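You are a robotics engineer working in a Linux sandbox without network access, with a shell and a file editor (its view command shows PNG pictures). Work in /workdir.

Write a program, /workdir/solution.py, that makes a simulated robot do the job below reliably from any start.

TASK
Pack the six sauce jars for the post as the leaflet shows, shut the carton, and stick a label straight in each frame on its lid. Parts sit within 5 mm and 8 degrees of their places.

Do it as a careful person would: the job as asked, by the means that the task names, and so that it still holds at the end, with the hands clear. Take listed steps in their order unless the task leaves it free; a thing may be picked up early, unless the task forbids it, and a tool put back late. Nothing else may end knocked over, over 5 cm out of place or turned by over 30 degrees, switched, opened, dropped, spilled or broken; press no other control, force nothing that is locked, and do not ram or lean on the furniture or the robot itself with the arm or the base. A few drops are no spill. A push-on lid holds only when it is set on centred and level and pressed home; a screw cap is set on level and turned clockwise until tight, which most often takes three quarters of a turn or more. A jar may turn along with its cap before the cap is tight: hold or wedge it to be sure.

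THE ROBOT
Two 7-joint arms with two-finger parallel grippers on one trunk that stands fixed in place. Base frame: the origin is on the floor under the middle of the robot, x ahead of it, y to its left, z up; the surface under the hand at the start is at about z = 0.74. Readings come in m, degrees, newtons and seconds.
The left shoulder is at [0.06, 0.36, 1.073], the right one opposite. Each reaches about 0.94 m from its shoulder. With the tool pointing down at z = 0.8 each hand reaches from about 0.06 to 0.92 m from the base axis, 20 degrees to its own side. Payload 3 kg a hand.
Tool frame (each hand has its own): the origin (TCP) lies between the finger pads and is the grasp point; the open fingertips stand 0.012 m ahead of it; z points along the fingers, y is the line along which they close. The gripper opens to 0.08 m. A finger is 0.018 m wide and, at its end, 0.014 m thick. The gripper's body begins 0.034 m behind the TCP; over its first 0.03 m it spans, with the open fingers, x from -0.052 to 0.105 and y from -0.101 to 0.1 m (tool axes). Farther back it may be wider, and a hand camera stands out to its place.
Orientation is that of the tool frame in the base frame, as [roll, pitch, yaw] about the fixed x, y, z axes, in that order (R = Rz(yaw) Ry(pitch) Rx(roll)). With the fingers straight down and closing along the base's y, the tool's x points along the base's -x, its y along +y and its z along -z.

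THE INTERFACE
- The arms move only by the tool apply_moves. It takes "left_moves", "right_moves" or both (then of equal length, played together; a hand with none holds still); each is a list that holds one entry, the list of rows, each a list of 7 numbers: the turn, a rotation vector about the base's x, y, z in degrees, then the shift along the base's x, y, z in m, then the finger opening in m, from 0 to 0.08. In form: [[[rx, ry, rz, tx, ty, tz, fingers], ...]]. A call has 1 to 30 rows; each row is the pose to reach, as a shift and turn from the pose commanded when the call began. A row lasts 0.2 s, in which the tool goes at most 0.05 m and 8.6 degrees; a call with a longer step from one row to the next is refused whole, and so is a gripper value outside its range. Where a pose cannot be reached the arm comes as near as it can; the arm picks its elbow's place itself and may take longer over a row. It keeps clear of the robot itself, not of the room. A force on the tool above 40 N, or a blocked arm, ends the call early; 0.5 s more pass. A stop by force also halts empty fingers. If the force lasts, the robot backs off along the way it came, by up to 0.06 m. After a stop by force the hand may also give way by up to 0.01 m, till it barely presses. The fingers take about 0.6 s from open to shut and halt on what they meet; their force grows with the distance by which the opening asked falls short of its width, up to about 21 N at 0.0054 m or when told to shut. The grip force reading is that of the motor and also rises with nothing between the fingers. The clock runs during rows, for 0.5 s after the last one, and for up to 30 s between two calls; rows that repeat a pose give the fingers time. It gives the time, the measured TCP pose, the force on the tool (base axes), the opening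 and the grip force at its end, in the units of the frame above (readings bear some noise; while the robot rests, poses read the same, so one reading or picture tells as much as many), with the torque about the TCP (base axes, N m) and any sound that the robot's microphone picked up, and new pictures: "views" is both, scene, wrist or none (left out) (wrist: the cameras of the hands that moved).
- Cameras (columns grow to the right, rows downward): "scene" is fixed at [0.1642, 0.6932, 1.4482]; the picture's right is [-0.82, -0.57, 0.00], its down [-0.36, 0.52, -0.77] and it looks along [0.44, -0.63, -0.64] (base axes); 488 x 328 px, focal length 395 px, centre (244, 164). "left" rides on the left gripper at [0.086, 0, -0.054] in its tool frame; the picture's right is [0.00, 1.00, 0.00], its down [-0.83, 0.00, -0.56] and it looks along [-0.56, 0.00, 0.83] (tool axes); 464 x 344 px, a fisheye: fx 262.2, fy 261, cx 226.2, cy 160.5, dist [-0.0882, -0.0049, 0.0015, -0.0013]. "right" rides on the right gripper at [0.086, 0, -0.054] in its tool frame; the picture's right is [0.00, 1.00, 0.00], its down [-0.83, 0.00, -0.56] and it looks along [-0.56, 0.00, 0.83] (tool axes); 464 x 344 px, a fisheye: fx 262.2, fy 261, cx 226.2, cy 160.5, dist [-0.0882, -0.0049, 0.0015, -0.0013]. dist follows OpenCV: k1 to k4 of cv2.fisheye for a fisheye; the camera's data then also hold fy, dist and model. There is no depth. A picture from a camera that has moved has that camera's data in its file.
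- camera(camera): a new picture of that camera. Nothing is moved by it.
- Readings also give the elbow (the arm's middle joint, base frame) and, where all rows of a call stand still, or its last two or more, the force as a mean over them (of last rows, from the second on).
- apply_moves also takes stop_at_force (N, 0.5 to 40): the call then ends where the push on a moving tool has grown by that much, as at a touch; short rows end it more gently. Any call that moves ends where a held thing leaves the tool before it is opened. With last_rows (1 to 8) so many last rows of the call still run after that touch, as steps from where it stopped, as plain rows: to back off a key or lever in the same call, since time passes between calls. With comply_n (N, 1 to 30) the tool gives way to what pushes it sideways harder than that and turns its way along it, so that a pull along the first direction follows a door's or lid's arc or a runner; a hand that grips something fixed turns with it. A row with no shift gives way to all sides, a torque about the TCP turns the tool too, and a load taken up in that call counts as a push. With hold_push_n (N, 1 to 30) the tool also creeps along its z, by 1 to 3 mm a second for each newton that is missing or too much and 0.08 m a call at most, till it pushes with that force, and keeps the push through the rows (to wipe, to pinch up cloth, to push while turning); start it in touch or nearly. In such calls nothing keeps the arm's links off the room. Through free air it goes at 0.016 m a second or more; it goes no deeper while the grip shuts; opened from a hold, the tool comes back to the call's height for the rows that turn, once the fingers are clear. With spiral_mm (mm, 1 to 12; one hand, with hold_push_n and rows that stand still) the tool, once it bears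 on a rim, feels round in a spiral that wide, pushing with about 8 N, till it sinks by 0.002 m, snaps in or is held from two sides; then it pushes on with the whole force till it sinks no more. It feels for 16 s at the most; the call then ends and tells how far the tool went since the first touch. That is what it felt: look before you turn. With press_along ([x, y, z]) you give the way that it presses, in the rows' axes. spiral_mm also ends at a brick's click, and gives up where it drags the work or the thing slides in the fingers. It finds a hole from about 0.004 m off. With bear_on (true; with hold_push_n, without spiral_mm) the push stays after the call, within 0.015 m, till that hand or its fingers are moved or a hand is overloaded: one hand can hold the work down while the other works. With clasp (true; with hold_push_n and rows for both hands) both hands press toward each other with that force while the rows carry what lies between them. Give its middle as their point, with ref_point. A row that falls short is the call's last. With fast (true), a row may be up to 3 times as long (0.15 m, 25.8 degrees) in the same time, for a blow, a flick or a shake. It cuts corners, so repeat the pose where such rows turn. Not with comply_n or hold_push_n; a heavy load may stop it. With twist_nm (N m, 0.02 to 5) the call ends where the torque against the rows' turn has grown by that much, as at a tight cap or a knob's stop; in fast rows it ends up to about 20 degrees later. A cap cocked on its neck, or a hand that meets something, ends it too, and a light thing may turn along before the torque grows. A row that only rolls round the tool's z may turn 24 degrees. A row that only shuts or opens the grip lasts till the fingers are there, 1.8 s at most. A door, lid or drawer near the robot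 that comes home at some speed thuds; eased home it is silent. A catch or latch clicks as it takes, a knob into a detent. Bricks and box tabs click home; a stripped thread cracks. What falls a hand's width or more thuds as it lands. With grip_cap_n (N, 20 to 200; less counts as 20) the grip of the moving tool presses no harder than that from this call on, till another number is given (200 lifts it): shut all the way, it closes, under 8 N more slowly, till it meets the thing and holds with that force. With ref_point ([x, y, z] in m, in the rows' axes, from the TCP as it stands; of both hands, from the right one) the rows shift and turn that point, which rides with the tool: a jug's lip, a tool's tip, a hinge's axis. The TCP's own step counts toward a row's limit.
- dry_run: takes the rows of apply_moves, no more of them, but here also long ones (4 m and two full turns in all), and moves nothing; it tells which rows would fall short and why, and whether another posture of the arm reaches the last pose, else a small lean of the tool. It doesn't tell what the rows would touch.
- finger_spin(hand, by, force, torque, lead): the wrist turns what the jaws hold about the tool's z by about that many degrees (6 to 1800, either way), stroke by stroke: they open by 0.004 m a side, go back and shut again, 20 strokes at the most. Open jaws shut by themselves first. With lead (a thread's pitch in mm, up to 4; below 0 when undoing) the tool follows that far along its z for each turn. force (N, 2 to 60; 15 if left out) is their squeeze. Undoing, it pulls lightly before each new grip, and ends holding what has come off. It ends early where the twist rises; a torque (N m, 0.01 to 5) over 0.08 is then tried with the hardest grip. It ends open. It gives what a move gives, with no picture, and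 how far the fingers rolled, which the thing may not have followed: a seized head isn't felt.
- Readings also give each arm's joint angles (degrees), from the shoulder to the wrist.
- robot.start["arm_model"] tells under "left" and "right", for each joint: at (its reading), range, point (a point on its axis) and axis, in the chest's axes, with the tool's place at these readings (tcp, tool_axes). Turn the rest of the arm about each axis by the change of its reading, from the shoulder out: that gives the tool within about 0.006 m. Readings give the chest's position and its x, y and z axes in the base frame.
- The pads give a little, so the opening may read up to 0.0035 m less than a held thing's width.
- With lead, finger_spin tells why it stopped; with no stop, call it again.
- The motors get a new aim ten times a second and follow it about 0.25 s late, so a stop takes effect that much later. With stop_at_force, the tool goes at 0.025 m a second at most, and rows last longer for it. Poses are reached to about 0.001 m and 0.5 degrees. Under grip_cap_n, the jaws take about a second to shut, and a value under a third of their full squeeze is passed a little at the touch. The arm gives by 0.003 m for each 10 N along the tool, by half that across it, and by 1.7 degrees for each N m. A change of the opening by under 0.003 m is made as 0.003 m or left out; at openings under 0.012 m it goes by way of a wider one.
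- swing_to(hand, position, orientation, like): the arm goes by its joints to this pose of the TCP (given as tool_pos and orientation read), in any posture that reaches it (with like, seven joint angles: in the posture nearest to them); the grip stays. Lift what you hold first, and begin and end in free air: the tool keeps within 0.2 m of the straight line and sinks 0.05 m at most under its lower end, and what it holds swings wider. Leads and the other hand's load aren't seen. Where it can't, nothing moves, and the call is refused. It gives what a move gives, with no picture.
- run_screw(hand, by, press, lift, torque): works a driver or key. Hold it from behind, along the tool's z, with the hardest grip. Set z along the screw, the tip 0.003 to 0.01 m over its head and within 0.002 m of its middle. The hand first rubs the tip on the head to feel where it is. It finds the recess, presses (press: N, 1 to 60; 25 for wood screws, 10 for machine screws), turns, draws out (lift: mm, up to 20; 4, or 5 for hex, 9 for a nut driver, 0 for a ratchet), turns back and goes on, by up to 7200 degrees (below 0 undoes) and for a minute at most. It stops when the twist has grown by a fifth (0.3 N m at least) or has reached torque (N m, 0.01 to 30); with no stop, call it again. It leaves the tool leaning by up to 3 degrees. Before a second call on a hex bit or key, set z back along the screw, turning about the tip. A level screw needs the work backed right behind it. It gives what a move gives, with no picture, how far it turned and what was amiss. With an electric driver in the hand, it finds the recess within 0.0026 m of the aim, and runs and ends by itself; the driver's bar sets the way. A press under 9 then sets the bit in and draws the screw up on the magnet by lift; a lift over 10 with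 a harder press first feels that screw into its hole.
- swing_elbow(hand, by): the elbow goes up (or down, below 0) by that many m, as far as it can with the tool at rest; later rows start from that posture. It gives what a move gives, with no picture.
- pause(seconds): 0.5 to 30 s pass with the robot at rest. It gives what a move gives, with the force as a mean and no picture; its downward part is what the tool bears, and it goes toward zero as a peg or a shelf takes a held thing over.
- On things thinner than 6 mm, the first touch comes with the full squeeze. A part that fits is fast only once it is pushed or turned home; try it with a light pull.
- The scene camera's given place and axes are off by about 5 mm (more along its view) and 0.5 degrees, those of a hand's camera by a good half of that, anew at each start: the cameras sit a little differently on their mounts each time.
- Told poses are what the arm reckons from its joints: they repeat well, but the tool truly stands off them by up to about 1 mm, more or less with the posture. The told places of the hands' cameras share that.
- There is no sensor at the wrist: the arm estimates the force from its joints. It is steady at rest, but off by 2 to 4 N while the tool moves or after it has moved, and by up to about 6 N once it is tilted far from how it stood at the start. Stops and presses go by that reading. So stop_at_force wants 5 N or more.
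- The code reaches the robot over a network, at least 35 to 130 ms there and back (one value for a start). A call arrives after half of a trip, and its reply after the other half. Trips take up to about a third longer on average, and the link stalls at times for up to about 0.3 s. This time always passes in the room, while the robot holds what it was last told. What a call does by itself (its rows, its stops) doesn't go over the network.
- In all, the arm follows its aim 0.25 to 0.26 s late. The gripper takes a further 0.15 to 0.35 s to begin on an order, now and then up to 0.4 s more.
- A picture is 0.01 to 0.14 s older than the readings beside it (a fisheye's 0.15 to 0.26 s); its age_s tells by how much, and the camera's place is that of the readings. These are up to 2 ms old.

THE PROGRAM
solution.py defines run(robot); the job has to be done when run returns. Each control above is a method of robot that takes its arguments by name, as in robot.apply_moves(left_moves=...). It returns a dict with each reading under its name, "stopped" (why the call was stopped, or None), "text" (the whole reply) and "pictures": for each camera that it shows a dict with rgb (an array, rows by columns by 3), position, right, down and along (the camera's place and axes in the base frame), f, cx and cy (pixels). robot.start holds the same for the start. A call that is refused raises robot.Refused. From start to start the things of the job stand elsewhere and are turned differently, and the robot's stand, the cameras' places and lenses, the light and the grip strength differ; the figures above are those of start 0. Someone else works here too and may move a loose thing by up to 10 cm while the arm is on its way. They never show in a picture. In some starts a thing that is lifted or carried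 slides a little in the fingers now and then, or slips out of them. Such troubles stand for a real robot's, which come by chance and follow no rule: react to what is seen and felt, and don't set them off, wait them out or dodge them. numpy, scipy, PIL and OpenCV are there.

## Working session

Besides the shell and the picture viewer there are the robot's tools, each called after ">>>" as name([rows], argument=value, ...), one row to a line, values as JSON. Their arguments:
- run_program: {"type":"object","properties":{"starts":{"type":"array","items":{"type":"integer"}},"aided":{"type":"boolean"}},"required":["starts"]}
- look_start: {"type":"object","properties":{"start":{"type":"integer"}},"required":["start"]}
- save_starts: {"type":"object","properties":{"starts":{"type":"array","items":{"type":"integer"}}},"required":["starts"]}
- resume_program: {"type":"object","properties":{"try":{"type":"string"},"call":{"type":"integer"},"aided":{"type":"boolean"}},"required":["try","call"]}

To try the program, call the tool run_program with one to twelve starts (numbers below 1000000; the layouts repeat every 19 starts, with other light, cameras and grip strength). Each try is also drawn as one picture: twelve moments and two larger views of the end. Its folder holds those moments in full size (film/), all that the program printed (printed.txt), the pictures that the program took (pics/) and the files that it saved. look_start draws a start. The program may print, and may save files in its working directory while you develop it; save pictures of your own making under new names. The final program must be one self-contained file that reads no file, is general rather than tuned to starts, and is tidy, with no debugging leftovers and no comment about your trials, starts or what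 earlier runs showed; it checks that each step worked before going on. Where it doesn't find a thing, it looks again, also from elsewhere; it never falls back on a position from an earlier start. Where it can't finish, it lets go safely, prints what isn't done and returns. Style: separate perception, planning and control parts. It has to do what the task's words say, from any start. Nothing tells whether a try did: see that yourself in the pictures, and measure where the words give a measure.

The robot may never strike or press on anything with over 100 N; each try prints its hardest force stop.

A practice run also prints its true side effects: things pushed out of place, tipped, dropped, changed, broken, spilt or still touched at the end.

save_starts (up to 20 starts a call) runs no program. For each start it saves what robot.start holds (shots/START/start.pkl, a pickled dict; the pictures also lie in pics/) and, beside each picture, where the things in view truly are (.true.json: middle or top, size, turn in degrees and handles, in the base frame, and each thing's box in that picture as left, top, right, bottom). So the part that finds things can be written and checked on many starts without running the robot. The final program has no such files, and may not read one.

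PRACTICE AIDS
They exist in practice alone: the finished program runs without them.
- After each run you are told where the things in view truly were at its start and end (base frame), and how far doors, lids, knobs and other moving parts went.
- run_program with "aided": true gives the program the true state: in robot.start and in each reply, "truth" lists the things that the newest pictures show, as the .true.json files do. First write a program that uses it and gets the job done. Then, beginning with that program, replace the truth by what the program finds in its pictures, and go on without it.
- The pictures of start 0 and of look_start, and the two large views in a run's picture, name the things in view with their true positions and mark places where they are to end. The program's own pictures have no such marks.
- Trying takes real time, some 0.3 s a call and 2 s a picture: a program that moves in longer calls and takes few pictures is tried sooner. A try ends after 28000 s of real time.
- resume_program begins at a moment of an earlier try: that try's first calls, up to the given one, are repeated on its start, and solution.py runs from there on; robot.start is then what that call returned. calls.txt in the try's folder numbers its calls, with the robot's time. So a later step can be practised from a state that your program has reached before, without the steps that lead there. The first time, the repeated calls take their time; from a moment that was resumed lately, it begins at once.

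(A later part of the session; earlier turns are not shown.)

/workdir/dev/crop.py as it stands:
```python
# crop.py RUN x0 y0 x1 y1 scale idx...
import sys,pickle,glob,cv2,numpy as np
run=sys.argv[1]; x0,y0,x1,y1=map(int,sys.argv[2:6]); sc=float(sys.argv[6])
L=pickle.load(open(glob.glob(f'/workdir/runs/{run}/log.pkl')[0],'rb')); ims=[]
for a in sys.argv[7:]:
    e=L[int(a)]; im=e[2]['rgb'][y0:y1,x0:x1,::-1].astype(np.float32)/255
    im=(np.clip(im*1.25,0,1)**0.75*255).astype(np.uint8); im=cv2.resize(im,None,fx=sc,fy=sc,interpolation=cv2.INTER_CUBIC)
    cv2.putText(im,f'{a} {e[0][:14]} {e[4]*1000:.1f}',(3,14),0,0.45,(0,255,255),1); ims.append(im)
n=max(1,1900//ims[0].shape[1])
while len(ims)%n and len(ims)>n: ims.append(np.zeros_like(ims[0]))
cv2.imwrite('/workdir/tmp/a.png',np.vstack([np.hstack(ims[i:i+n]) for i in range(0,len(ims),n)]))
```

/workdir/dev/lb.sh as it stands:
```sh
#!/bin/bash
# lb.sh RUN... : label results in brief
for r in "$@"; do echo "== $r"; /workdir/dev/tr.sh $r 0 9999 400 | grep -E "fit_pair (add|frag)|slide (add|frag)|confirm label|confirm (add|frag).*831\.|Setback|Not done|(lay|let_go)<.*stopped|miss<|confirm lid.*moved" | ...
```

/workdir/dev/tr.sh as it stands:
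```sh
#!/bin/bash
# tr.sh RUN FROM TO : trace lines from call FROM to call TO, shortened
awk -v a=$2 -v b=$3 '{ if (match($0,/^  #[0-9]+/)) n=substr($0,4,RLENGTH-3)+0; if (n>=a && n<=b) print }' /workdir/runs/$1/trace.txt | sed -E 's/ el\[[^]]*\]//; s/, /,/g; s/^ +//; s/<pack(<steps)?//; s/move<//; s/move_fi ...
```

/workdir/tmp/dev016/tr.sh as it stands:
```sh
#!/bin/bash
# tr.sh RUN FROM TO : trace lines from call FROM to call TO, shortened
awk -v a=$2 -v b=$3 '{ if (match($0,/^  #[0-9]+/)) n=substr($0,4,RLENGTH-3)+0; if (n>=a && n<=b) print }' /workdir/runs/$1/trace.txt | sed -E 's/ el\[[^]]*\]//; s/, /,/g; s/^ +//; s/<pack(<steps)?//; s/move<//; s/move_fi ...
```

>>> resume_program(try="027_start30", call=104, aided=true)

```text
start 30: the program ran to its end; ended at 272 s after 28 calls; force stops 0; side effects: jp warn is still touched; picture: runs/029_start30/film.png
truly, at the start (base frame, m): jar carton middle [0.677, -0.034, 0.763], turned -96.0 degrees; foam pad middle [0.497, -0.06, 0.745], turned 93.0 degrees; long divider middle [0.553, 0.176, 0.764], turned -77.0 degrees; short divider middle [0.512, 0.167, 0.764], turned -77.0 degrees; short divider middle [0.471, 0.158, 0.764], turned -77.0 degrees; net sleeve middle [0.462, -0.2, 0.764], turned 94.0 degrees; sauce jar middle [0.649, -0.205, 0.775], turned -140.0 degrees; net sleeve middle [0.453, -0.283, 0.764], turned -115.0 degrees; sauce jar middle [0.648, -0.293, 0.775], turned -117.0 degrees; net sleeve middle [0.494, -0.38, 0.764], turned 115.0 degrees; sauce jar middle [0.662, -0.371, 0.775], turned 95.0 degrees; net sleeve middle [0.548, -0.208, 0.764], turned 133.0 degrees; sauce jar middle [0.746, -0.196, 0.775], turned -75.0 degrees; net sleeve middle [0.552, -0.296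, 0.764], turned 158.0 degrees; sauce jar middle [0.746, -0.282, 0.775], turned -54.0 degrees; net sleeve middle [0.584, -0.38, 0.764], turned 160.0 degrees
truly, at the end (base frame, m): jar carton middle [0.648, -0.078, 0.763], turned -95.0 degrees; foam pad middle [0.497, -0.06, 0.745], turned 93.0 degrees; long divider middle [0.553, 0.176, 0.764], turned -77.0 degrees; short divider middle [0.512, 0.167, 0.764], turned -77.0 degrees; short divider middle [0.471, 0.158, 0.764], turned -77.0 degrees; net sleeve middle [0.462, -0.2, 0.764], turned 94.0 degrees; sauce jar middle [0.649, -0.205, 0.775], turned -140.0 degrees; net sleeve middle [0.453, -0.283, 0.764], turned -115.0 degrees; sauce jar middle [0.648, -0.293, 0.775], turned -117.0 degrees; net sleeve middle [0.494, -0.38, 0.764], turned 115.0 degrees; sauce jar middle [0.662, -0.371, 0.775], turned 95.0 degrees; net sleeve middle [0.548, -0.208, 0.764], turned 133.0 degrees; sauce jar middle [0.746, -0.196, 0.775], turned -75.0 degrees; net sleeve middle [0.552, -0.296, 0.764], turned 158.0 degrees; sauce jar middle [0.746, -0.282, 0.775], turned -54.0 degrees; net sleeve middle [0.584, -0.38, 0.764], turned 160.0 degrees
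Not done: restore and what follows, as the fragile label stuck to the fingers.
cpu 1.491207609
```

```bash
cd /workdir; dev/lb.sh 029_start30; dev/tr.sh 029_start30 0 999 150 | grep -E "lay<|let_go<" | grep -v PIC; python3 dev/crop.py 029_start30 110 20 380 270 1.7 2 3 4 5 6 7 8 9
```

```text
== 029_start30
fit_pair fragile label sup 0.94/54 
slide fragile label [0.1 0 -1.4 | 0 -0.5 -0.1]
#7 t237.7 l lay<leaflet_steps n16 [652.7 -86.0 852.6 | 159.6 -0.6 84.0] F[0.9,0.4,0.3] op0.0003 gf39.1 STOP
Not done: restore and what follows,as the fragile label stuck to the fingers.
#5 t228.0 l lay<leaflet_steps n6 [686.3 -89.8 919.3 | 159.9 -0.7 83.7] e[-0.7,-0.8,0.5] F[0.9,-0.1,-1.5] op0.0003 gf39.1 
#6 t234.0 l lay<leaflet_steps n27 [653.8 -85.6 862.7 | 160.0 -0.6 83.7] e[0,-0.3,0.5] F[1.7,0.3,0] op0.0003 gf39.3 
#7 t237.7 l lay<leaflet_steps n16 [652.7 -86.0 852.6 | 159.6 -0.6 84.0] e[0.4,-0.9,3.5] F[0.9,0.4,0.3] op0.0003 gf39.1 ["stopped in row 16 (left hand)
#8 t238.5 l let_go<leaflet_steps n1 [652.8 -86.0 852.6 | 159.6 -0.6 84.1] e[0.1,0,0.0] F[0.8,0.5,0.4] op0.0003 gf39.2 
#10 t240.2 l set_fingers<let_go<leaflet_steps n3 [656.7 -86.1 854.5 | 159.6 -0.6 84.1] e[0.3,0.3,0] F[1.8,-0.1,-0.5] op0.009 gf0.1 
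#12 t241.8 l set_fingers<let_go<leaflet_steps n3 [665.3 -86.7 858.0 | 159.6 -0.6 84.1] e[0.5,0.6,0.5] F[-0.2,-1.5,-0.7] op0.0258 gf0.0 
#14 t247.1 l let_go<leaflet_steps n23 [651.4 -85.7 845.2 | 180 0.2 83.8] e[-0.2,0,0.2] F[2.8,0.2,-0.2] op0.0258 gf1.0 
#16 t248.6 l set_fingers<let_go<leaflet_steps n2 [651.5 -85.7 845.2 | 180 0.2 83.8] e[0,0,0.1] F[3.0,0.6,-0.3] op0.0597 gf0.1 
#18 t252.1 l let_go<leaflet_steps n14 [651.4 -85.6 934.7 | 180 0.2 83.8] e[-0.1,0.1,-0.4] F[1.4,1.3,-2.6] op0.0597 gf0.3 
#20 t254.1 l set_fingers<let_go<leaflet_steps n2 [651.4 -85.6 935.2 | 180 0.2 83.8] e[-0.1,0.1,0.2] F[0,2.0,-1.2] op0.0003 gf39.3 
#25 t264.1 l set_fingers<let_go<set_down n2 [651.7 -85.6 933.6 | 180 0.2 83.8] e[0.1,0,-0.3] F[1.8,-0.5,-0.8] op0.0183 gf0.1 
```

```bash
cd /workdir && ls dev && wc -l dev/p*.py && cat dev/build.sh && cat dev/p3_plan.py
```

```text
base.py
build.sh
crop.py
d0.py
e1.py
e2.py
e3.py
e4.py
e5.py
e6.py
e7.py
e8.py
ed.py
env.py
held.py
lab.sh
lb.sh
mkresume.py
mont.py
p0_geom.py
p1_view.py
p2_things.py
p2b_bench.py
p3_plan.py
p4_control.py
p5_job.py
see.py
show.py
sv.py
t1.py
t10.py
t11.py
t12.py
t13.py
t14.py
t2.py
t3.py
t4.py
t5.py
t6.py
t7.py
t8.py
t9.py
tail.py
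tools.py
tr.sh
x_control.py
xl.py
xl2.py
xlabel.py
xstate.py
xstate13.py
   80 dev/p0_geom.py
  462 dev/p1_view.py
  175 dev/p2_things.py
  174 dev/p2b_bench.py
  411 dev/p3_plan.py
  110 dev/p4_control.py
  483 dev/p5_job.py
 1895 total
#!/bin/bash
cd /workdir
cat dev/p0_geom.py dev/p1_view.py dev/p2_things.py dev/p2b_bench.py dev/p3_plan.py dev/p4_control.py dev/p5_job.py > tmp/sol.py
for f in "$@"; do cat dev/$f.py >> tmp/sol.py; done
python3 -c "compile(open('tmp/sol.py').read(),'s','exec')" && cp tmp/sol.py solution.py && wc -l solution.py


# ---------------------------------------------------------------------------
# Planning 1: reach, clearance and routes
# ---------------------------------------------------------------------------

SIDES = "left", "right"
SHOULDERS = {"left": np.array([0.06, 0.36, 1.073]), "right": np.array([0.06, -0.36, 1.073])}
ROLL_MIDDLE = {"left": -45.0, "right": 45.0}        # of the last joint, from the arm's bearing
CAMERA_PLACE, CAMERA_AXIS = np.array([0.086, 0, -0.054]), np.array([-0.563, 0, 0.826])
WIDE_OPEN, HANDS_APART = 0.08, 0.225
HAND_EXTRAS = np.array([(87, 0, 20, 20, -38), (50, 0, 20, 12, -55),         # camera and its stalk
                        (-41, 0, 11, 22, -38), (-13, 0, 65, 78, -108)]) * MM    # plug and wrist


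def tool_pose(place, yaw=0.0, lean=(0, 0, 0)):
    """Fingers down and turned by yaw, then leant by a rotation vector."""
    return shift(*place) @ turn(lean, 1.0) @ turn(Z, yaw) @ DOWN


def bearing(side, place):
    way = place - SHOULDERS[side]
    return np.degrees(np.arctan2(way[1], way[0]))


def split_pose(side, pose):
    """Place, yaw and lean of a tool pose; the yaw lies within the range of the last joint."""
    axis = np.cross(-Z, pose[:3, 2])
    lean = unit(axis) * np.degrees(np.arctan2(np.linalg.norm(axis), -pose[2, 2]))
    middle = bearing(side, pose[:3, 3] - 0.2 * pose[:3, 2]) + ROLL_MIDDLE[side]
    return np.r_[pose[:3, 3], middle + wrap(yaw_of(turn(lean, -1.0) @ pose @ DOWN) - middle), lean]


def steps_between(side, start, goal, stride, spin):
    """Even steps to the goal, none longer than stride (m) and spin (degrees)."""
    first = split_pose(side, start)
    change = split_pose(side, goal) - first
    count = max(np.linalg.norm(change[:3]) / stride, (abs(change[3]) + np.linalg.norm(change[4:])) / spin, 1)
    shares = np.linspace(0, 1, 1 + int(np.ceil(count)))[1:]
    return [tool_pose(part[:3], part[3], part[4:]) for part in first + shares[:, None] * change]


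def roll_of(side, pose):
    """How far the last joint is turned from the middle of its range."""
    return split_pose(side, pose)[3] - bearing(side, pose[:3, 3] - 0.2 * pose[:3, 2]) - ROLL_MIDDLE[side]


def reach_margin(side, pose):
    """How far a pose lies within the arm's reach, in m; a degree of roll counts as 2 mm."""
    axis = pose[:3, 2]
    flange = pose[:3, 3] - 0.207 * axis - SHOULDERS[side]
    wrist = flange - 0.088 * unit(flange - (flange @ axis) * axis)
    return min(0.712 - np.linalg.norm(wrist), np.linalg.norm(wrist[:2]) - 0.195,
               (148 - abs(roll_of(side, pose))) * 2 * MM)


def hand_columns(opening, load=None):
    """The hand and its load as columns that reach back along the tool: middle x y, half x y, front z."""
    columns = [(*middle[:2], *half[:2], middle[2] + half[2]) for middle, half in hand_blocks(opening)]
    columns += list(HAND_EXTRAS)
    if load is not None:
        shape, grip = load
        points = apply(grip, np.vstack([shape.tops, shape.tops * (1, 1, 0)]))
        low, high = points.min(axis=0), points.max(axis=0)
        columns.append((*(low + high)[:2] / 2, *(high - low)[:2] / 2, high[2]))
    return np.array(columns)


class Obstacles:
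    """Points on the tops of things."""

    def __init__(self, things):
        clouds = [apply(thing.pose, thing.shape.tops) for thing in things]
        self.count, self.points = len(clouds), np.vstack([np.zeros((0, 3)), *clouds])
        self.owners = np.repeat(np.arange(self.count), [len(cloud) for cloud in clouds]).astype(int)

    def gaps(self, pose, columns):
        """The gap between the hand and each thing, 0.1 m at most."""
        near = (np.abs(self.points[:, :2] - pose[:2, 3]) < 0.22).all(axis=1)
        local = apply(inverse(pose), self.points[near])[:, None]
        sideways = (np.abs(local[..., :2] - columns[:, :2]) - columns[:, 2:4]).max(axis=-1)
        gaps = np.full(self.count + 1, 0.1)
        np.minimum.at(gaps, self.owners[near], np.maximum(sideways, local[..., 2] - columns[:, 4]).min(axis=1))
        return gaps


def height_over_bench(pose, columns):
    lowest = columns[:, [0, 1, 4]] @ pose[2, :3] - columns[:, 2:4] @ np.abs(pose[2, :2])
    return pose[2, 3] + lowest.min() - BENCH


def strain(side, poses, columns, obstacles):
    """How awkward it is to hold the hand in these poses; endless if it cannot be done."""
    margin = min(reach_margin(side, pose) for pose in poses)
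    if margin < 0 or min(height_over_bench(pose, columns) for pose in poses) < 1.5 * MM:
        return np.inf
    gaps = np.min([obstacles.gaps(pose, columns) for pose in poses], axis=0)
    if gaps.min() < 1.5 * MM:
        return np.inf
    roll = roll_of(side, poses[0]) + ROLL_MIDDLE[side]
    pointing, outward = poses[0][:2, 2], unit(poses[0][:2, 3] - SHOULDERS[side][:2])
    leaning = (pointing @ pointing) ** 2 * (2.5 - 2 * unit(pointing) @ outward)
    return 2 * np.exp(-gaps / (4 * MM)).sum() + np.exp(-margin / (15 * MM)) + 0.08 * (roll / 90) ** 2 + leaning


def plan_route(side, start, goal, columns, obstacles):
    """Waypoints that rise, cross and sink, as low and direct as clearance and reach allow."""
    best, best_cost, best_gap = None, np.inf, 0.0
    detours = itertools.product(np.arange(0, 0.2, 0.015), (0, 0.06, 0.12, 0.18, -0.08))
    for rise, pull in sorted(detours, key=lambda detour: 2 * detour[0] + abs(detour[1])):
        if 2 * rise + abs(pull) >= best_cost:
            break
        height = max(start[2, 3], goal[2, 3]) + rise
        first, last = (raised(pose, height - pose[2, 3]) for pose in (start, goal))
        corners = [first, last]
        if pull:
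            far = max(first[0, 3], last[0, 3]) - pull
            corners[1:1] = [shift(x=-pull if pull < 0 else min(far - pose[0, 3], 0)) @ pose for pose in corners]
        path = [first] + [pose for a, b in zip(corners, corners[1:]) for pose in steps_between(side, a, b, 0.02, 10)]
        gap = min(obstacles.gaps(pose, columns).min() for pose in path)
        margin = min(reach_margin(side, pose) for pose in path)
        cost = 2 * rise + abs(pull) + 40 * max(14 * MM - gap, 0) + 20 * max(-margin, 0)
        if cost < best_cost:
            best, best_cost, best_gap = corners + [goal], cost, gap
    if best_gap < 1 * MM:
        raise Setback("there is no clear way for the hand")
    return best


def camera_aimed(target, distance, heading, lean):
    """The tool pose whose camera faces the heading and looks straight at the target."""
    pose = turn(Z, heading) @ turn(Y, -lean) @ DOWN
    return shift(*(target - apply(pose, CAMERA_PLACE + distance * CAMERA_AXIS))) @ pose


def plan_viewpoint(side, target, distance, swing, obstacles):
    """A pose from which to look at a place, swung round it from the arm's own side; or None."""
    options = []
    for lean, more in itertools.product((0, -12, 12, -24, 24), (1.0, 1.25, 1.5)):
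        pose = camera_aimed(target, distance * more, bearing(side, target) + swing, lean)
        if pose[2, 3] > BENCH + 0.12:
            cost = strain(side, [pose], hand_columns(WIDE_OPEN), obstacles)
            options.append((cost + 0.1 * (lean / 12) ** 2 + more, pose))
    cost, pose = min(options, key=lambda option: option[0])
    return pose if np.isfinite(cost) else None


def plan_watch(side, hand, load, base, things):
    """Where the idle hand's camera sees most of a held thing and of a corner of its base; or None."""
    obstacles, options = Obstacles(things), []
    marks = [apply(thing.pose, thing.shape.points) for thing in (load, base)]
    target = (marks[0].mean(axis=0) + marks[1].mean(axis=0)) / 2
    for heading, lean, distance in itertools.product((30, 40, 50, 60, 70), (21, 29, 37), (0.33, 0.38, 0.43)):
        heading *= 1 if side == "right" else -1
        pose = camera_aimed(target, distance, heading, lean)
        if flat_distance(pose, hand.pose) < HANDS_APART:
            continue
        eye, cost = apply(pose, CAMERA_PLACE), strain(side, [pose], hand_columns(WIDE_OPEN), obstacles)
        blockers = [hand] + [thing for thing in things if thing not in (load, base) and thing.place[2] < BENCH + MM]
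        for points, weight in zip(marks, (2, 1)):
            cost += weight * np.any([thing.hides(eye, points, 0) for thing in blockers], axis=0).mean()
        options.append((cost + 2 * distance + 0.4 * np.cos(np.radians(2 * (heading - yaw_of(base.pose)))) ** 2, pose))
    cost, pose = min(options, key=lambda option: option[0], default=(np.inf, None))
    return pose if np.isfinite(cost) else None


def rest_pose(side):
    return tool_pose((0.42, 0.50 if side == "left" else -0.46, 1.04))


def sweep_poses(side):
    """Poses from which the two hand cameras together see the whole bench."""
    stops = {"left": ((0.43, 0.25, 10), (0.58, 0.10, 5), (0.72, 0.34, 0)),
             "right": ((0.41, -0.18, 10), (0.72, -0.20, 0), (0.56, -0.30, 5))}
    return [tool_pose((x, y, 1.045), 0, lean * Y) for x, y, lean in stops[side]]


# ---------------------------------------------------------------------------
# Planning 2: how each part is taken, and where it goes
# ---------------------------------------------------------------------------

@dataclass
class Handling:
    """How a kind of part is handled; lengths are in m."""

    grasps: list            # tool poses in the part's frame, each with a price
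    turns: tuple            # turns about its upright axis that make no difference
    approach: float         # finger openings: coming in, holding, letting go
    squeeze: float
    release: float
    width: tuple            # the range of the opening's reading while it is held
    mouth: float            # height above its seat at which it starts to enter
    push: float             # force (N) that ends the way in
    play: float             # how well it has to be aimed
    watched: bool           # whether the other hand's camera helps to aim it
    drop: float = 0.0       # it is let go so much higher, where the fingers cannot follow
    snug: float = 0.0       # on this last stretch it may bind, and takes a firmer push


def grasp(height, along=0.0, yaw=0.0, tilt=0.0):
    return shift(along * MM, 0, height * MM) @ turn(Z, yaw) @ turn(Y, tilt) @ DOWN


def round_grasps(height, extra=0.0):
    return [(grasp(height + abs(tilt) / 15, tilt=tilt), extra + abs(tilt) / 40)
            for tilt in (0, -8, 8, -16, 16, -24, 24, -32, 32)]


def righting_grasps(height):
    """From the side, for standing up a round part that has fallen over."""
    return [(grasp(height, tilt=tilt), 6 + abs(tilt - 62) / 20) for tilt in (62, 52, 72)]


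def divider_grasps(offsets):
    return [(grasp(height, sense * along), (height - 30) / 8 + along / 150)
            for along in offsets for sense in (-1, 1) for height in (30, 33, 36)]


ANY_TURN, HALF_TURN = tuple(range(0, 360, 15)), (0, 180)
HANDLING = {
    PAD: Handling([(grasp(14), 0), (grasp(15), 0.15), (grasp(16), 0.6)], HALF_TURN, 0.048, 0.024, 0.046,
                  (0.015, 0.040), 0.042, 7, 0.0012, True),
    LONG: Handling(divider_grasps((0, 14, 28, 50, 68)), HALF_TURN, 0.018, 0.0, 0.018,
                   (0.0012, 0.005), 0.032, 8, 0.0015, True, snug=0.020),
    SHORT: Handling(divider_grasps((17, 28, 40)), HALF_TURN, 0.018, 0.0, 0.018,
                    (0.0012, 0.005), 0.034, 8, 0.0015, True, snug=0.015),
    SLEEVE: Handling(round_grasps(45) + round_grasps(50, 2.5) + righting_grasps(38), ANY_TURN, 0.068, 0.048, 0.060,
                     (0.038, 0.056), 0.034, 7, 0.0025, False, drop=0.005),
    JAR: Handling(round_grasps(63) + righting_grasps(48), ANY_TURN, 0.060, 0.030, 0.054,
                  (0.038, 0.047), 0.048, 7, 0.0015, False),
    LID: Handling([(grasp(94, yaw=yaw), 0) for yaw in (90, -90)], (0,), 0.040, 0.0, 0.040,
                  (0.007, 0.014), 0.022, 15, 0.0010, True),
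}
PAD_SEAT, LONG_SEAT, LID_SEAT = shift(z=4 * MM), shift(z=14 * MM), shift(z=24 * MM)
SHORT_SEATS = [upright(side * 31.5 * MM, 0, 14 * MM, side * 90) for side in (-1, 1)]
CELL_SEATS = [shift(x * MM, y * MM, 14 * MM) for x in (-63, 0, 63) for y in (31.5, -31.5)]
LABEL_FRAMES = (ADDRESS, shift(-55 * MM, 0, 67.2 * MM)), (FRAGILE, shift(55 * MM, 0, 67.2 * MM))


@dataclass(eq=False)
class Seat:
    """Where a part belongs, in the frame of the thing that takes it."""

    base: Thing
    offset: np.ndarray

    @property
    def pose(self):
        return self.base.pose @ self.offset


@dataclass
class Transfer:
    """An arm, a grasp, and the part's turn when it is taken."""

    side: str
    grasp: np.ndarray
    turn: float
    cost: float


def best_turn(side, pose, tool_in_part, turns, opening, obstacles):
    """The least strain of a grasp on a part at a pose, and the part's turn that gives it."""
    columns = hand_columns(opening)
    tools = [pose @ turn(Z, angle) @ tool_in_part for angle in turns]
    return min((strain(side, [tool, raised(tool, 0.03), raised(tool, 0.09)], columns, obstacles), angle)
               for tool, angle in zip(tools, turns))


def plan_transfer(thing, goal, others, busy_side):
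    """The easiest way for one hand, best the busy one, to take a thing and set it at the goal; or None."""
    way, obstacles, best = HANDLING[thing.shape], Obstacles(others), None
    for (tool_in_part, price), side in itertools.product(way.grasps, SIDES):
        price += 0.2 * (side != busy_side) + 0.4 * ((thing.place[1] > goal[1, 3] - 0.08) != (side == "left"))
        if best and price >= best.cost:
            continue
        taking, angle = best_turn(side, thing.pose, tool_in_part, way.turns, way.approach, obstacles)
        if price + taking >= (best.cost if best else np.inf):
            continue
        leaving, _ = best_turn(side, raised(goal, way.drop), tool_in_part, way.turns, way.release, obstacles)
        cost = price + taking + leaving
        if cost < (best.cost if best else np.inf):
            best = Transfer(side, tool_in_part, angle, cost)
    return best


def plan_stopover(thing, goal, others, spots, busy_side):
    """The best free spot at which to stand a thing that no hand can bring to its goal at once; or None."""
    obstacles, options = Obstacles(others), []
    footprint = np.array([[0, 0, *thing.shape.tops[:, :2].max(axis=0), 0.2]])
    for spot in spots:
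        if obstacles.gaps(spot, footprint).min() > 8 * MM:
            first = plan_transfer(thing, spot, others, busy_side)
            second = first and plan_transfer(Thing(thing.shape, spot), goal, others, first.side)
            if second:
                options.append((first.cost + second.cost, spot))
    return min(options, key=lambda option: option[0])[1] if options else None


def way_in(shape):
    """A part's poses, from its seat, on the way in.

    A divider has little play between the walls. It dips one end in, brings that against
    the wall, which nudges the carton into line, and only then lowers the other end.
    """
    if shape not in (LONG, SHORT):
        return [shift(z=HANDLING[shape].drop - 1.5 * MM)]
    dip = turn(Y, np.degrees(4.5 * MM / shape.tops[:, 0].max()))
    return [shift(x * MM, 0, z * MM) @ slant for x, z, slant in (
        (-2.5, 39, dip), (-2.5, 31.5, dip), (3, 31.5, dip), (3, 26, np.eye(4)), (2, 22, np.eye(4)), (2, -1.5, np.eye(4)))]


def misfit(shape, pose, wanted):
    """The largest sideways and upward miss of a part's underside, and its lean from the wanted pose."""
    offset = inverse(wanted) @ pose
    if shape.period == 0:
        points = np.zeros((1, 3))
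    else:
        points = shape.tops * (1, 1, 0)
    miss = apply(offset, points) - points
    return np.linalg.norm(miss[:, :2], axis=1).max(), miss[:, 2].max(), lean_of(offset)


# ---------------------------------------------------------------------------
# Planning 3: peeling a label off by its free end, and laying it down
# ---------------------------------------------------------------------------

class LabelMoves:
    """Tool poses in a label's frame (mm). The fingers slope down towards it and close on its faces.

    The label bends at two creases; its first third, the tab, juts out from the feeder.
    A skew swings the hand sideways in the label's plane, away from what stands near.
    """

    HALF, THIRD, BITE = 40.0, 26.7, 2.5     # the tab's end lies BITE behind the TCP
    JAW, PARTED, HOVER = 44.0, 26.0, 1.8
    LAYING_SLOPE = 70.0

    def __init__(self, side, slope, skew):
        self.side, self.slope, self.skew = side, slope, skew
        corner = 9 * abs(np.sin(np.radians(skew))) + 12 * (np.cos(np.radians(skew)) - 1)
        self.flip = turn(Z, 0 if side == "left" else 180) @ shift(z=-corner * MM) @ turn(Y, skew)
        self.along = np.array([np.cos(np.radians(slope)), -np.sin(np.radians(slope))])
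        self.across = np.array([-self.along[1], self.along[0]])

    def for_laying(self):
        return LabelMoves(self.side, self.LAYING_SLOPE, self.skew)

    def tool(self, point, slope=None):
        slope = self.slope if slope is None else slope
        return shift(0, point[0] * MM, point[1] * MM) @ turn(X, 90 - slope) @ DOWN @ self.flip

    @property
    def grip(self):
        """The pose of a straight, held label in the tool frame."""
        return inverse(self.tool((self.BITE - self.HALF, 0), 0))

    def under_tab(self, bend, jaw, back=0.0, up=0.0):
        """The lower finger under the end of the tab, which is bent up by so many degrees."""
        end = np.array([-np.cos(np.radians(bend)), np.sin(np.radians(bend))]) * self.THIRD
        end += (self.THIRD - self.HALF - back, up)
        return self.tool(end + self.BITE * self.along + jaw / 2 * self.across)

    def peeled(self, angle, up=0.0):
        """Holding the tab while the middle third rises at an angle; the far crease bends half as much as the near one."""
        angles = np.radians([angle, max(angle - (self.slope - angle) / 2, 0)])
        crease = self.THIRD * np.array([-np.cos(angles).sum(), np.sin(angles).sum()]) + (self.HALF, up)
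        return self.tool(crease - (self.THIRD - self.BITE) * self.along)

    def hanging(self):
        """The held label hangs straight down over the frame's middle."""
        return self.tool((0, 2 * self.HALF + 12), 90)

    def fingertips(self, pose):
        return apply(pose @ inverse(self.flip), 12 * MM * Z) / MM

    def laid(self, slide):
        """The label is pressed down up to its tab, as far as that leaves the lower finger clear of the lid."""
        clearance = self.fingertips(self.peeled(0) @ slide)[2] - 14 * self.along[0]
        return self.peeled(np.degrees(max(self.HOVER - clearance, -4) / self.THIRD))

    def letting_go(self, pressed, grip):
        """Poses that free the tab from the lower finger, to which it sticks, without lifting the rest.

        The fingers part a little, with the lower one staying at the tab. Then the hand rocks upright
        and sinks, till one fingertip hovers over the label and the other, behind it, has bent the tab down.
        """
        overlap = np.clip(self.fingertips(inverse(grip))[1] + self.HALF, 6, 23)
        behind = np.sqrt((self.THIRD + 1) ** 2 - (overlap + self.HOVER) ** 2)
        parted = [shift(0, *(gap / 2 * self.across + (0, 0.5)) * MM) @ pressed for gap in (8, self.PARTED)]
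        rocked = self.tool((self.THIRD - self.HALF - behind + self.PARTED / 2, 12 + self.HOVER), 90)
        return parted, shift(self.fingertips(pressed)[0] * MM) @ rocked

    def dab(self, third, height):
        return LabelMoves(self.side, 90, 0).tool((third * self.THIRD, 12 + height))


def plan_label(label, frame, others):
    """The moves with the least strain that bring a label from the feeder into its frame; or None."""
    obstacles, options = Obstacles(others), []
    for side, slope, skew in itertools.product(SIDES, (60, 55, 65, 50, 45, 40), (0, -8, 8, -16, 16, -24, 24)):
        taking = LabelMoves(side, slope, skew)
        laying = taking.for_laying()
        cost = strain(side, [label.pose @ taking.under_tab(0, taking.JAW, back) for back in (14, 0)],
                      hand_columns(taking.JAW * MM), obstacles)
        cost += strain(side, [label.pose @ taking.peeled(slope, up) for up in (0, 40)], hand_columns(0), obstacles)
        cost += strain(side, [frame @ laying.peeled(angle) for angle in (15, laying.slope)], hand_columns(0), obstacles)
        cost += strain(side, [raised(frame @ laying.letting_go(laying.peeled(0), laying.grip)[1], 0.008)], hand_columns(0), obstacles)
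        options.append((cost + abs(slope - 60) / 15 + abs(skew) / 40, taking))
    cost, taking = min(options, key=lambda option: option[0])
    return taking if np.isfinite(cost) else None
```

```bash
cd /workdir && cat dev/p4_control.py
```

```text
# ---------------------------------------------------------------------------
# Control 1: one arm with its fingers and its camera
# ---------------------------------------------------------------------------

CRUISE, CARRY = (0.04, 8), (0.025, 6)       # paces, in m and degrees a row
RISE, SLOW, PEEL, CREEP = (0.008, 2), (0.005, 2), (0.004, 2), (0.002, 1)


class Arm:
    ROWS = 30

    def __init__(self, robot, side):
        self.robot, self.side, self.mount = robot, side, Correction(MOUNT_SPREAD)
        self._read(robot.start)
        self.aim, self.asked = self.pose, self.opening      # what was last commanded
        self.load = self.grip = None                        # the held thing and its pose in the tool frame
        self.width = self.pinch = None                      # how wide it reads; its pose in the tool frame at first
        self.source = self.taken_at = None                  # its pose and the tool's when it was taken

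    def _read(self, reply):
        self.pose = shift(*reply[self.side + "_tool_pos"])
        self.pose[:3, :3] = Rotation.from_euler("xyz", reply[self.side + "_orientation"], degrees=True).as_matrix()
        self.opening, self.squeeze = reply[self.side + "_opening"], reply[self.side + "_gripper_force"]
        self.stopped = reply["stopped"] or ""

    def _play(self, poses, openings, **options):
        """One call. Rows count from the commanded pose, which is tracked here."""
        rows = [[*Rotation.from_matrix(pose[:3, :3] @ self.aim[:3, :3].T).as_rotvec(degrees=True),
                 *(pose[:3, 3] - self.aim[:3, 3]), opening] for pose, opening in zip(poses, openings)]
        try:
            reply = self.robot.apply_moves(**{self.side + "_moves": [np.array(rows).tolist()]}, **options)
        except self.robot.Refused as refusal:
            raise Setback(f"a move was refused ({refusal})") from refusal
        self._read(reply)
        self.asked = openings[-1]
        fell_short = "out of reach" in reply["text"]
        lag = twist_of(inverse(poses[-1]) @ self.pose)
        self.aim = self.pose if self.stopped or fell_short else nudged(poses[-1], 0.3 * lag)
        if self.load is not None:
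            self.load.pose, self.load.look = self.pose @ self.grip, self.load.shape.squeezed(self.opening)
        if fell_short and np.linalg.norm(lag[:3]) > 3 * MM:
            raise Setback("a pose was out of reach")

    def move(self, *goals, pace=CRUISE, opening=None, guard=None):
        """Go through the goals. With a guard (N), stop at a touch and return False."""
        opening = self.asked if opening is None else opening
        path, last = [], self.aim
        for goal in goals:
            if np.abs(goal - last).max() > 1e-4:
                path += steps_between(self.side, last, goal, *pace) + [goal] * (pace in (CRUISE, CARRY))
            last = goal
        path += [last] * (1 if pace in (CRUISE, CARRY) else 2)
        while path:
            part = path[:self.ROWS]
            self._play(part, [opening] * len(part), **({"stop_at_force": guard} if guard else {}))
            done = len(part)
            if self.load is not None and not self.holds():
                raise Setback(f"the {self.load.shape.name} slipped out of the fingers")
            if "left the tool" in self.stopped:         # also said when a soft thing merely settles
                done = 1 + int(np.argmin([np.abs(pose - self.pose).max() for pose in part]))
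                path[done:done + 1] = steps_between(self.side, self.aim, path[min(done, len(path) - 1)], *pace)
            elif self.stopped and guard:
                return False
            elif self.stopped:
                raise Setback("the hand met something on its way")
            path = path[done:]
        return True

    def set_fingers(self, opening, pose=None):
        """Open or shut, and meanwhile go to a pose that lies close by."""
        goal = self.aim if pose is None else pose
        for _ in range(2):
            poses = [self.aim, goal] + [goal] * (pose is not None)
            self._play(poses, [opening] * len(poses))
            if not self.stopped:
                return

    def take(self, thing, grip, width):
        """Note what the shut fingers should now hold; returns whether they do."""
        self.width = width
        if self.holds():
            self.load, self.grip, self.pinch = thing, grip, grip
            self.source, self.taken_at = thing.pose, self.aim
        return self.load is not None

    def holds(self):
        return self.width[0] <= self.opening <= self.width[1] and self.squeeze > 0.5

    def unload(self):
        self.load.look, self.load = self.load.shape, None

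    def let_go(self, opening):
        self.unload()
        self.set_fingers(opening)

    def columns(self, opening=None):
        load = None if self.load is None else (self.load.shape, self.grip)
        return hand_columns(max(self.opening, opening or 0.0), load)

    def look(self):
        picture = self.robot.camera(camera=self.side)["pictures"][self.side]
        return View(picture, self.pose, self.opening, self.mount)

    def watch(self, worker):
        """A picture of what the other arm is doing."""
        view = self.look()
        view.stance.freedom, view.in_the_way = OTHER_ARM_SPREAD, [hand_as_thing(worker.pose, worker.opening)]
        return view
```

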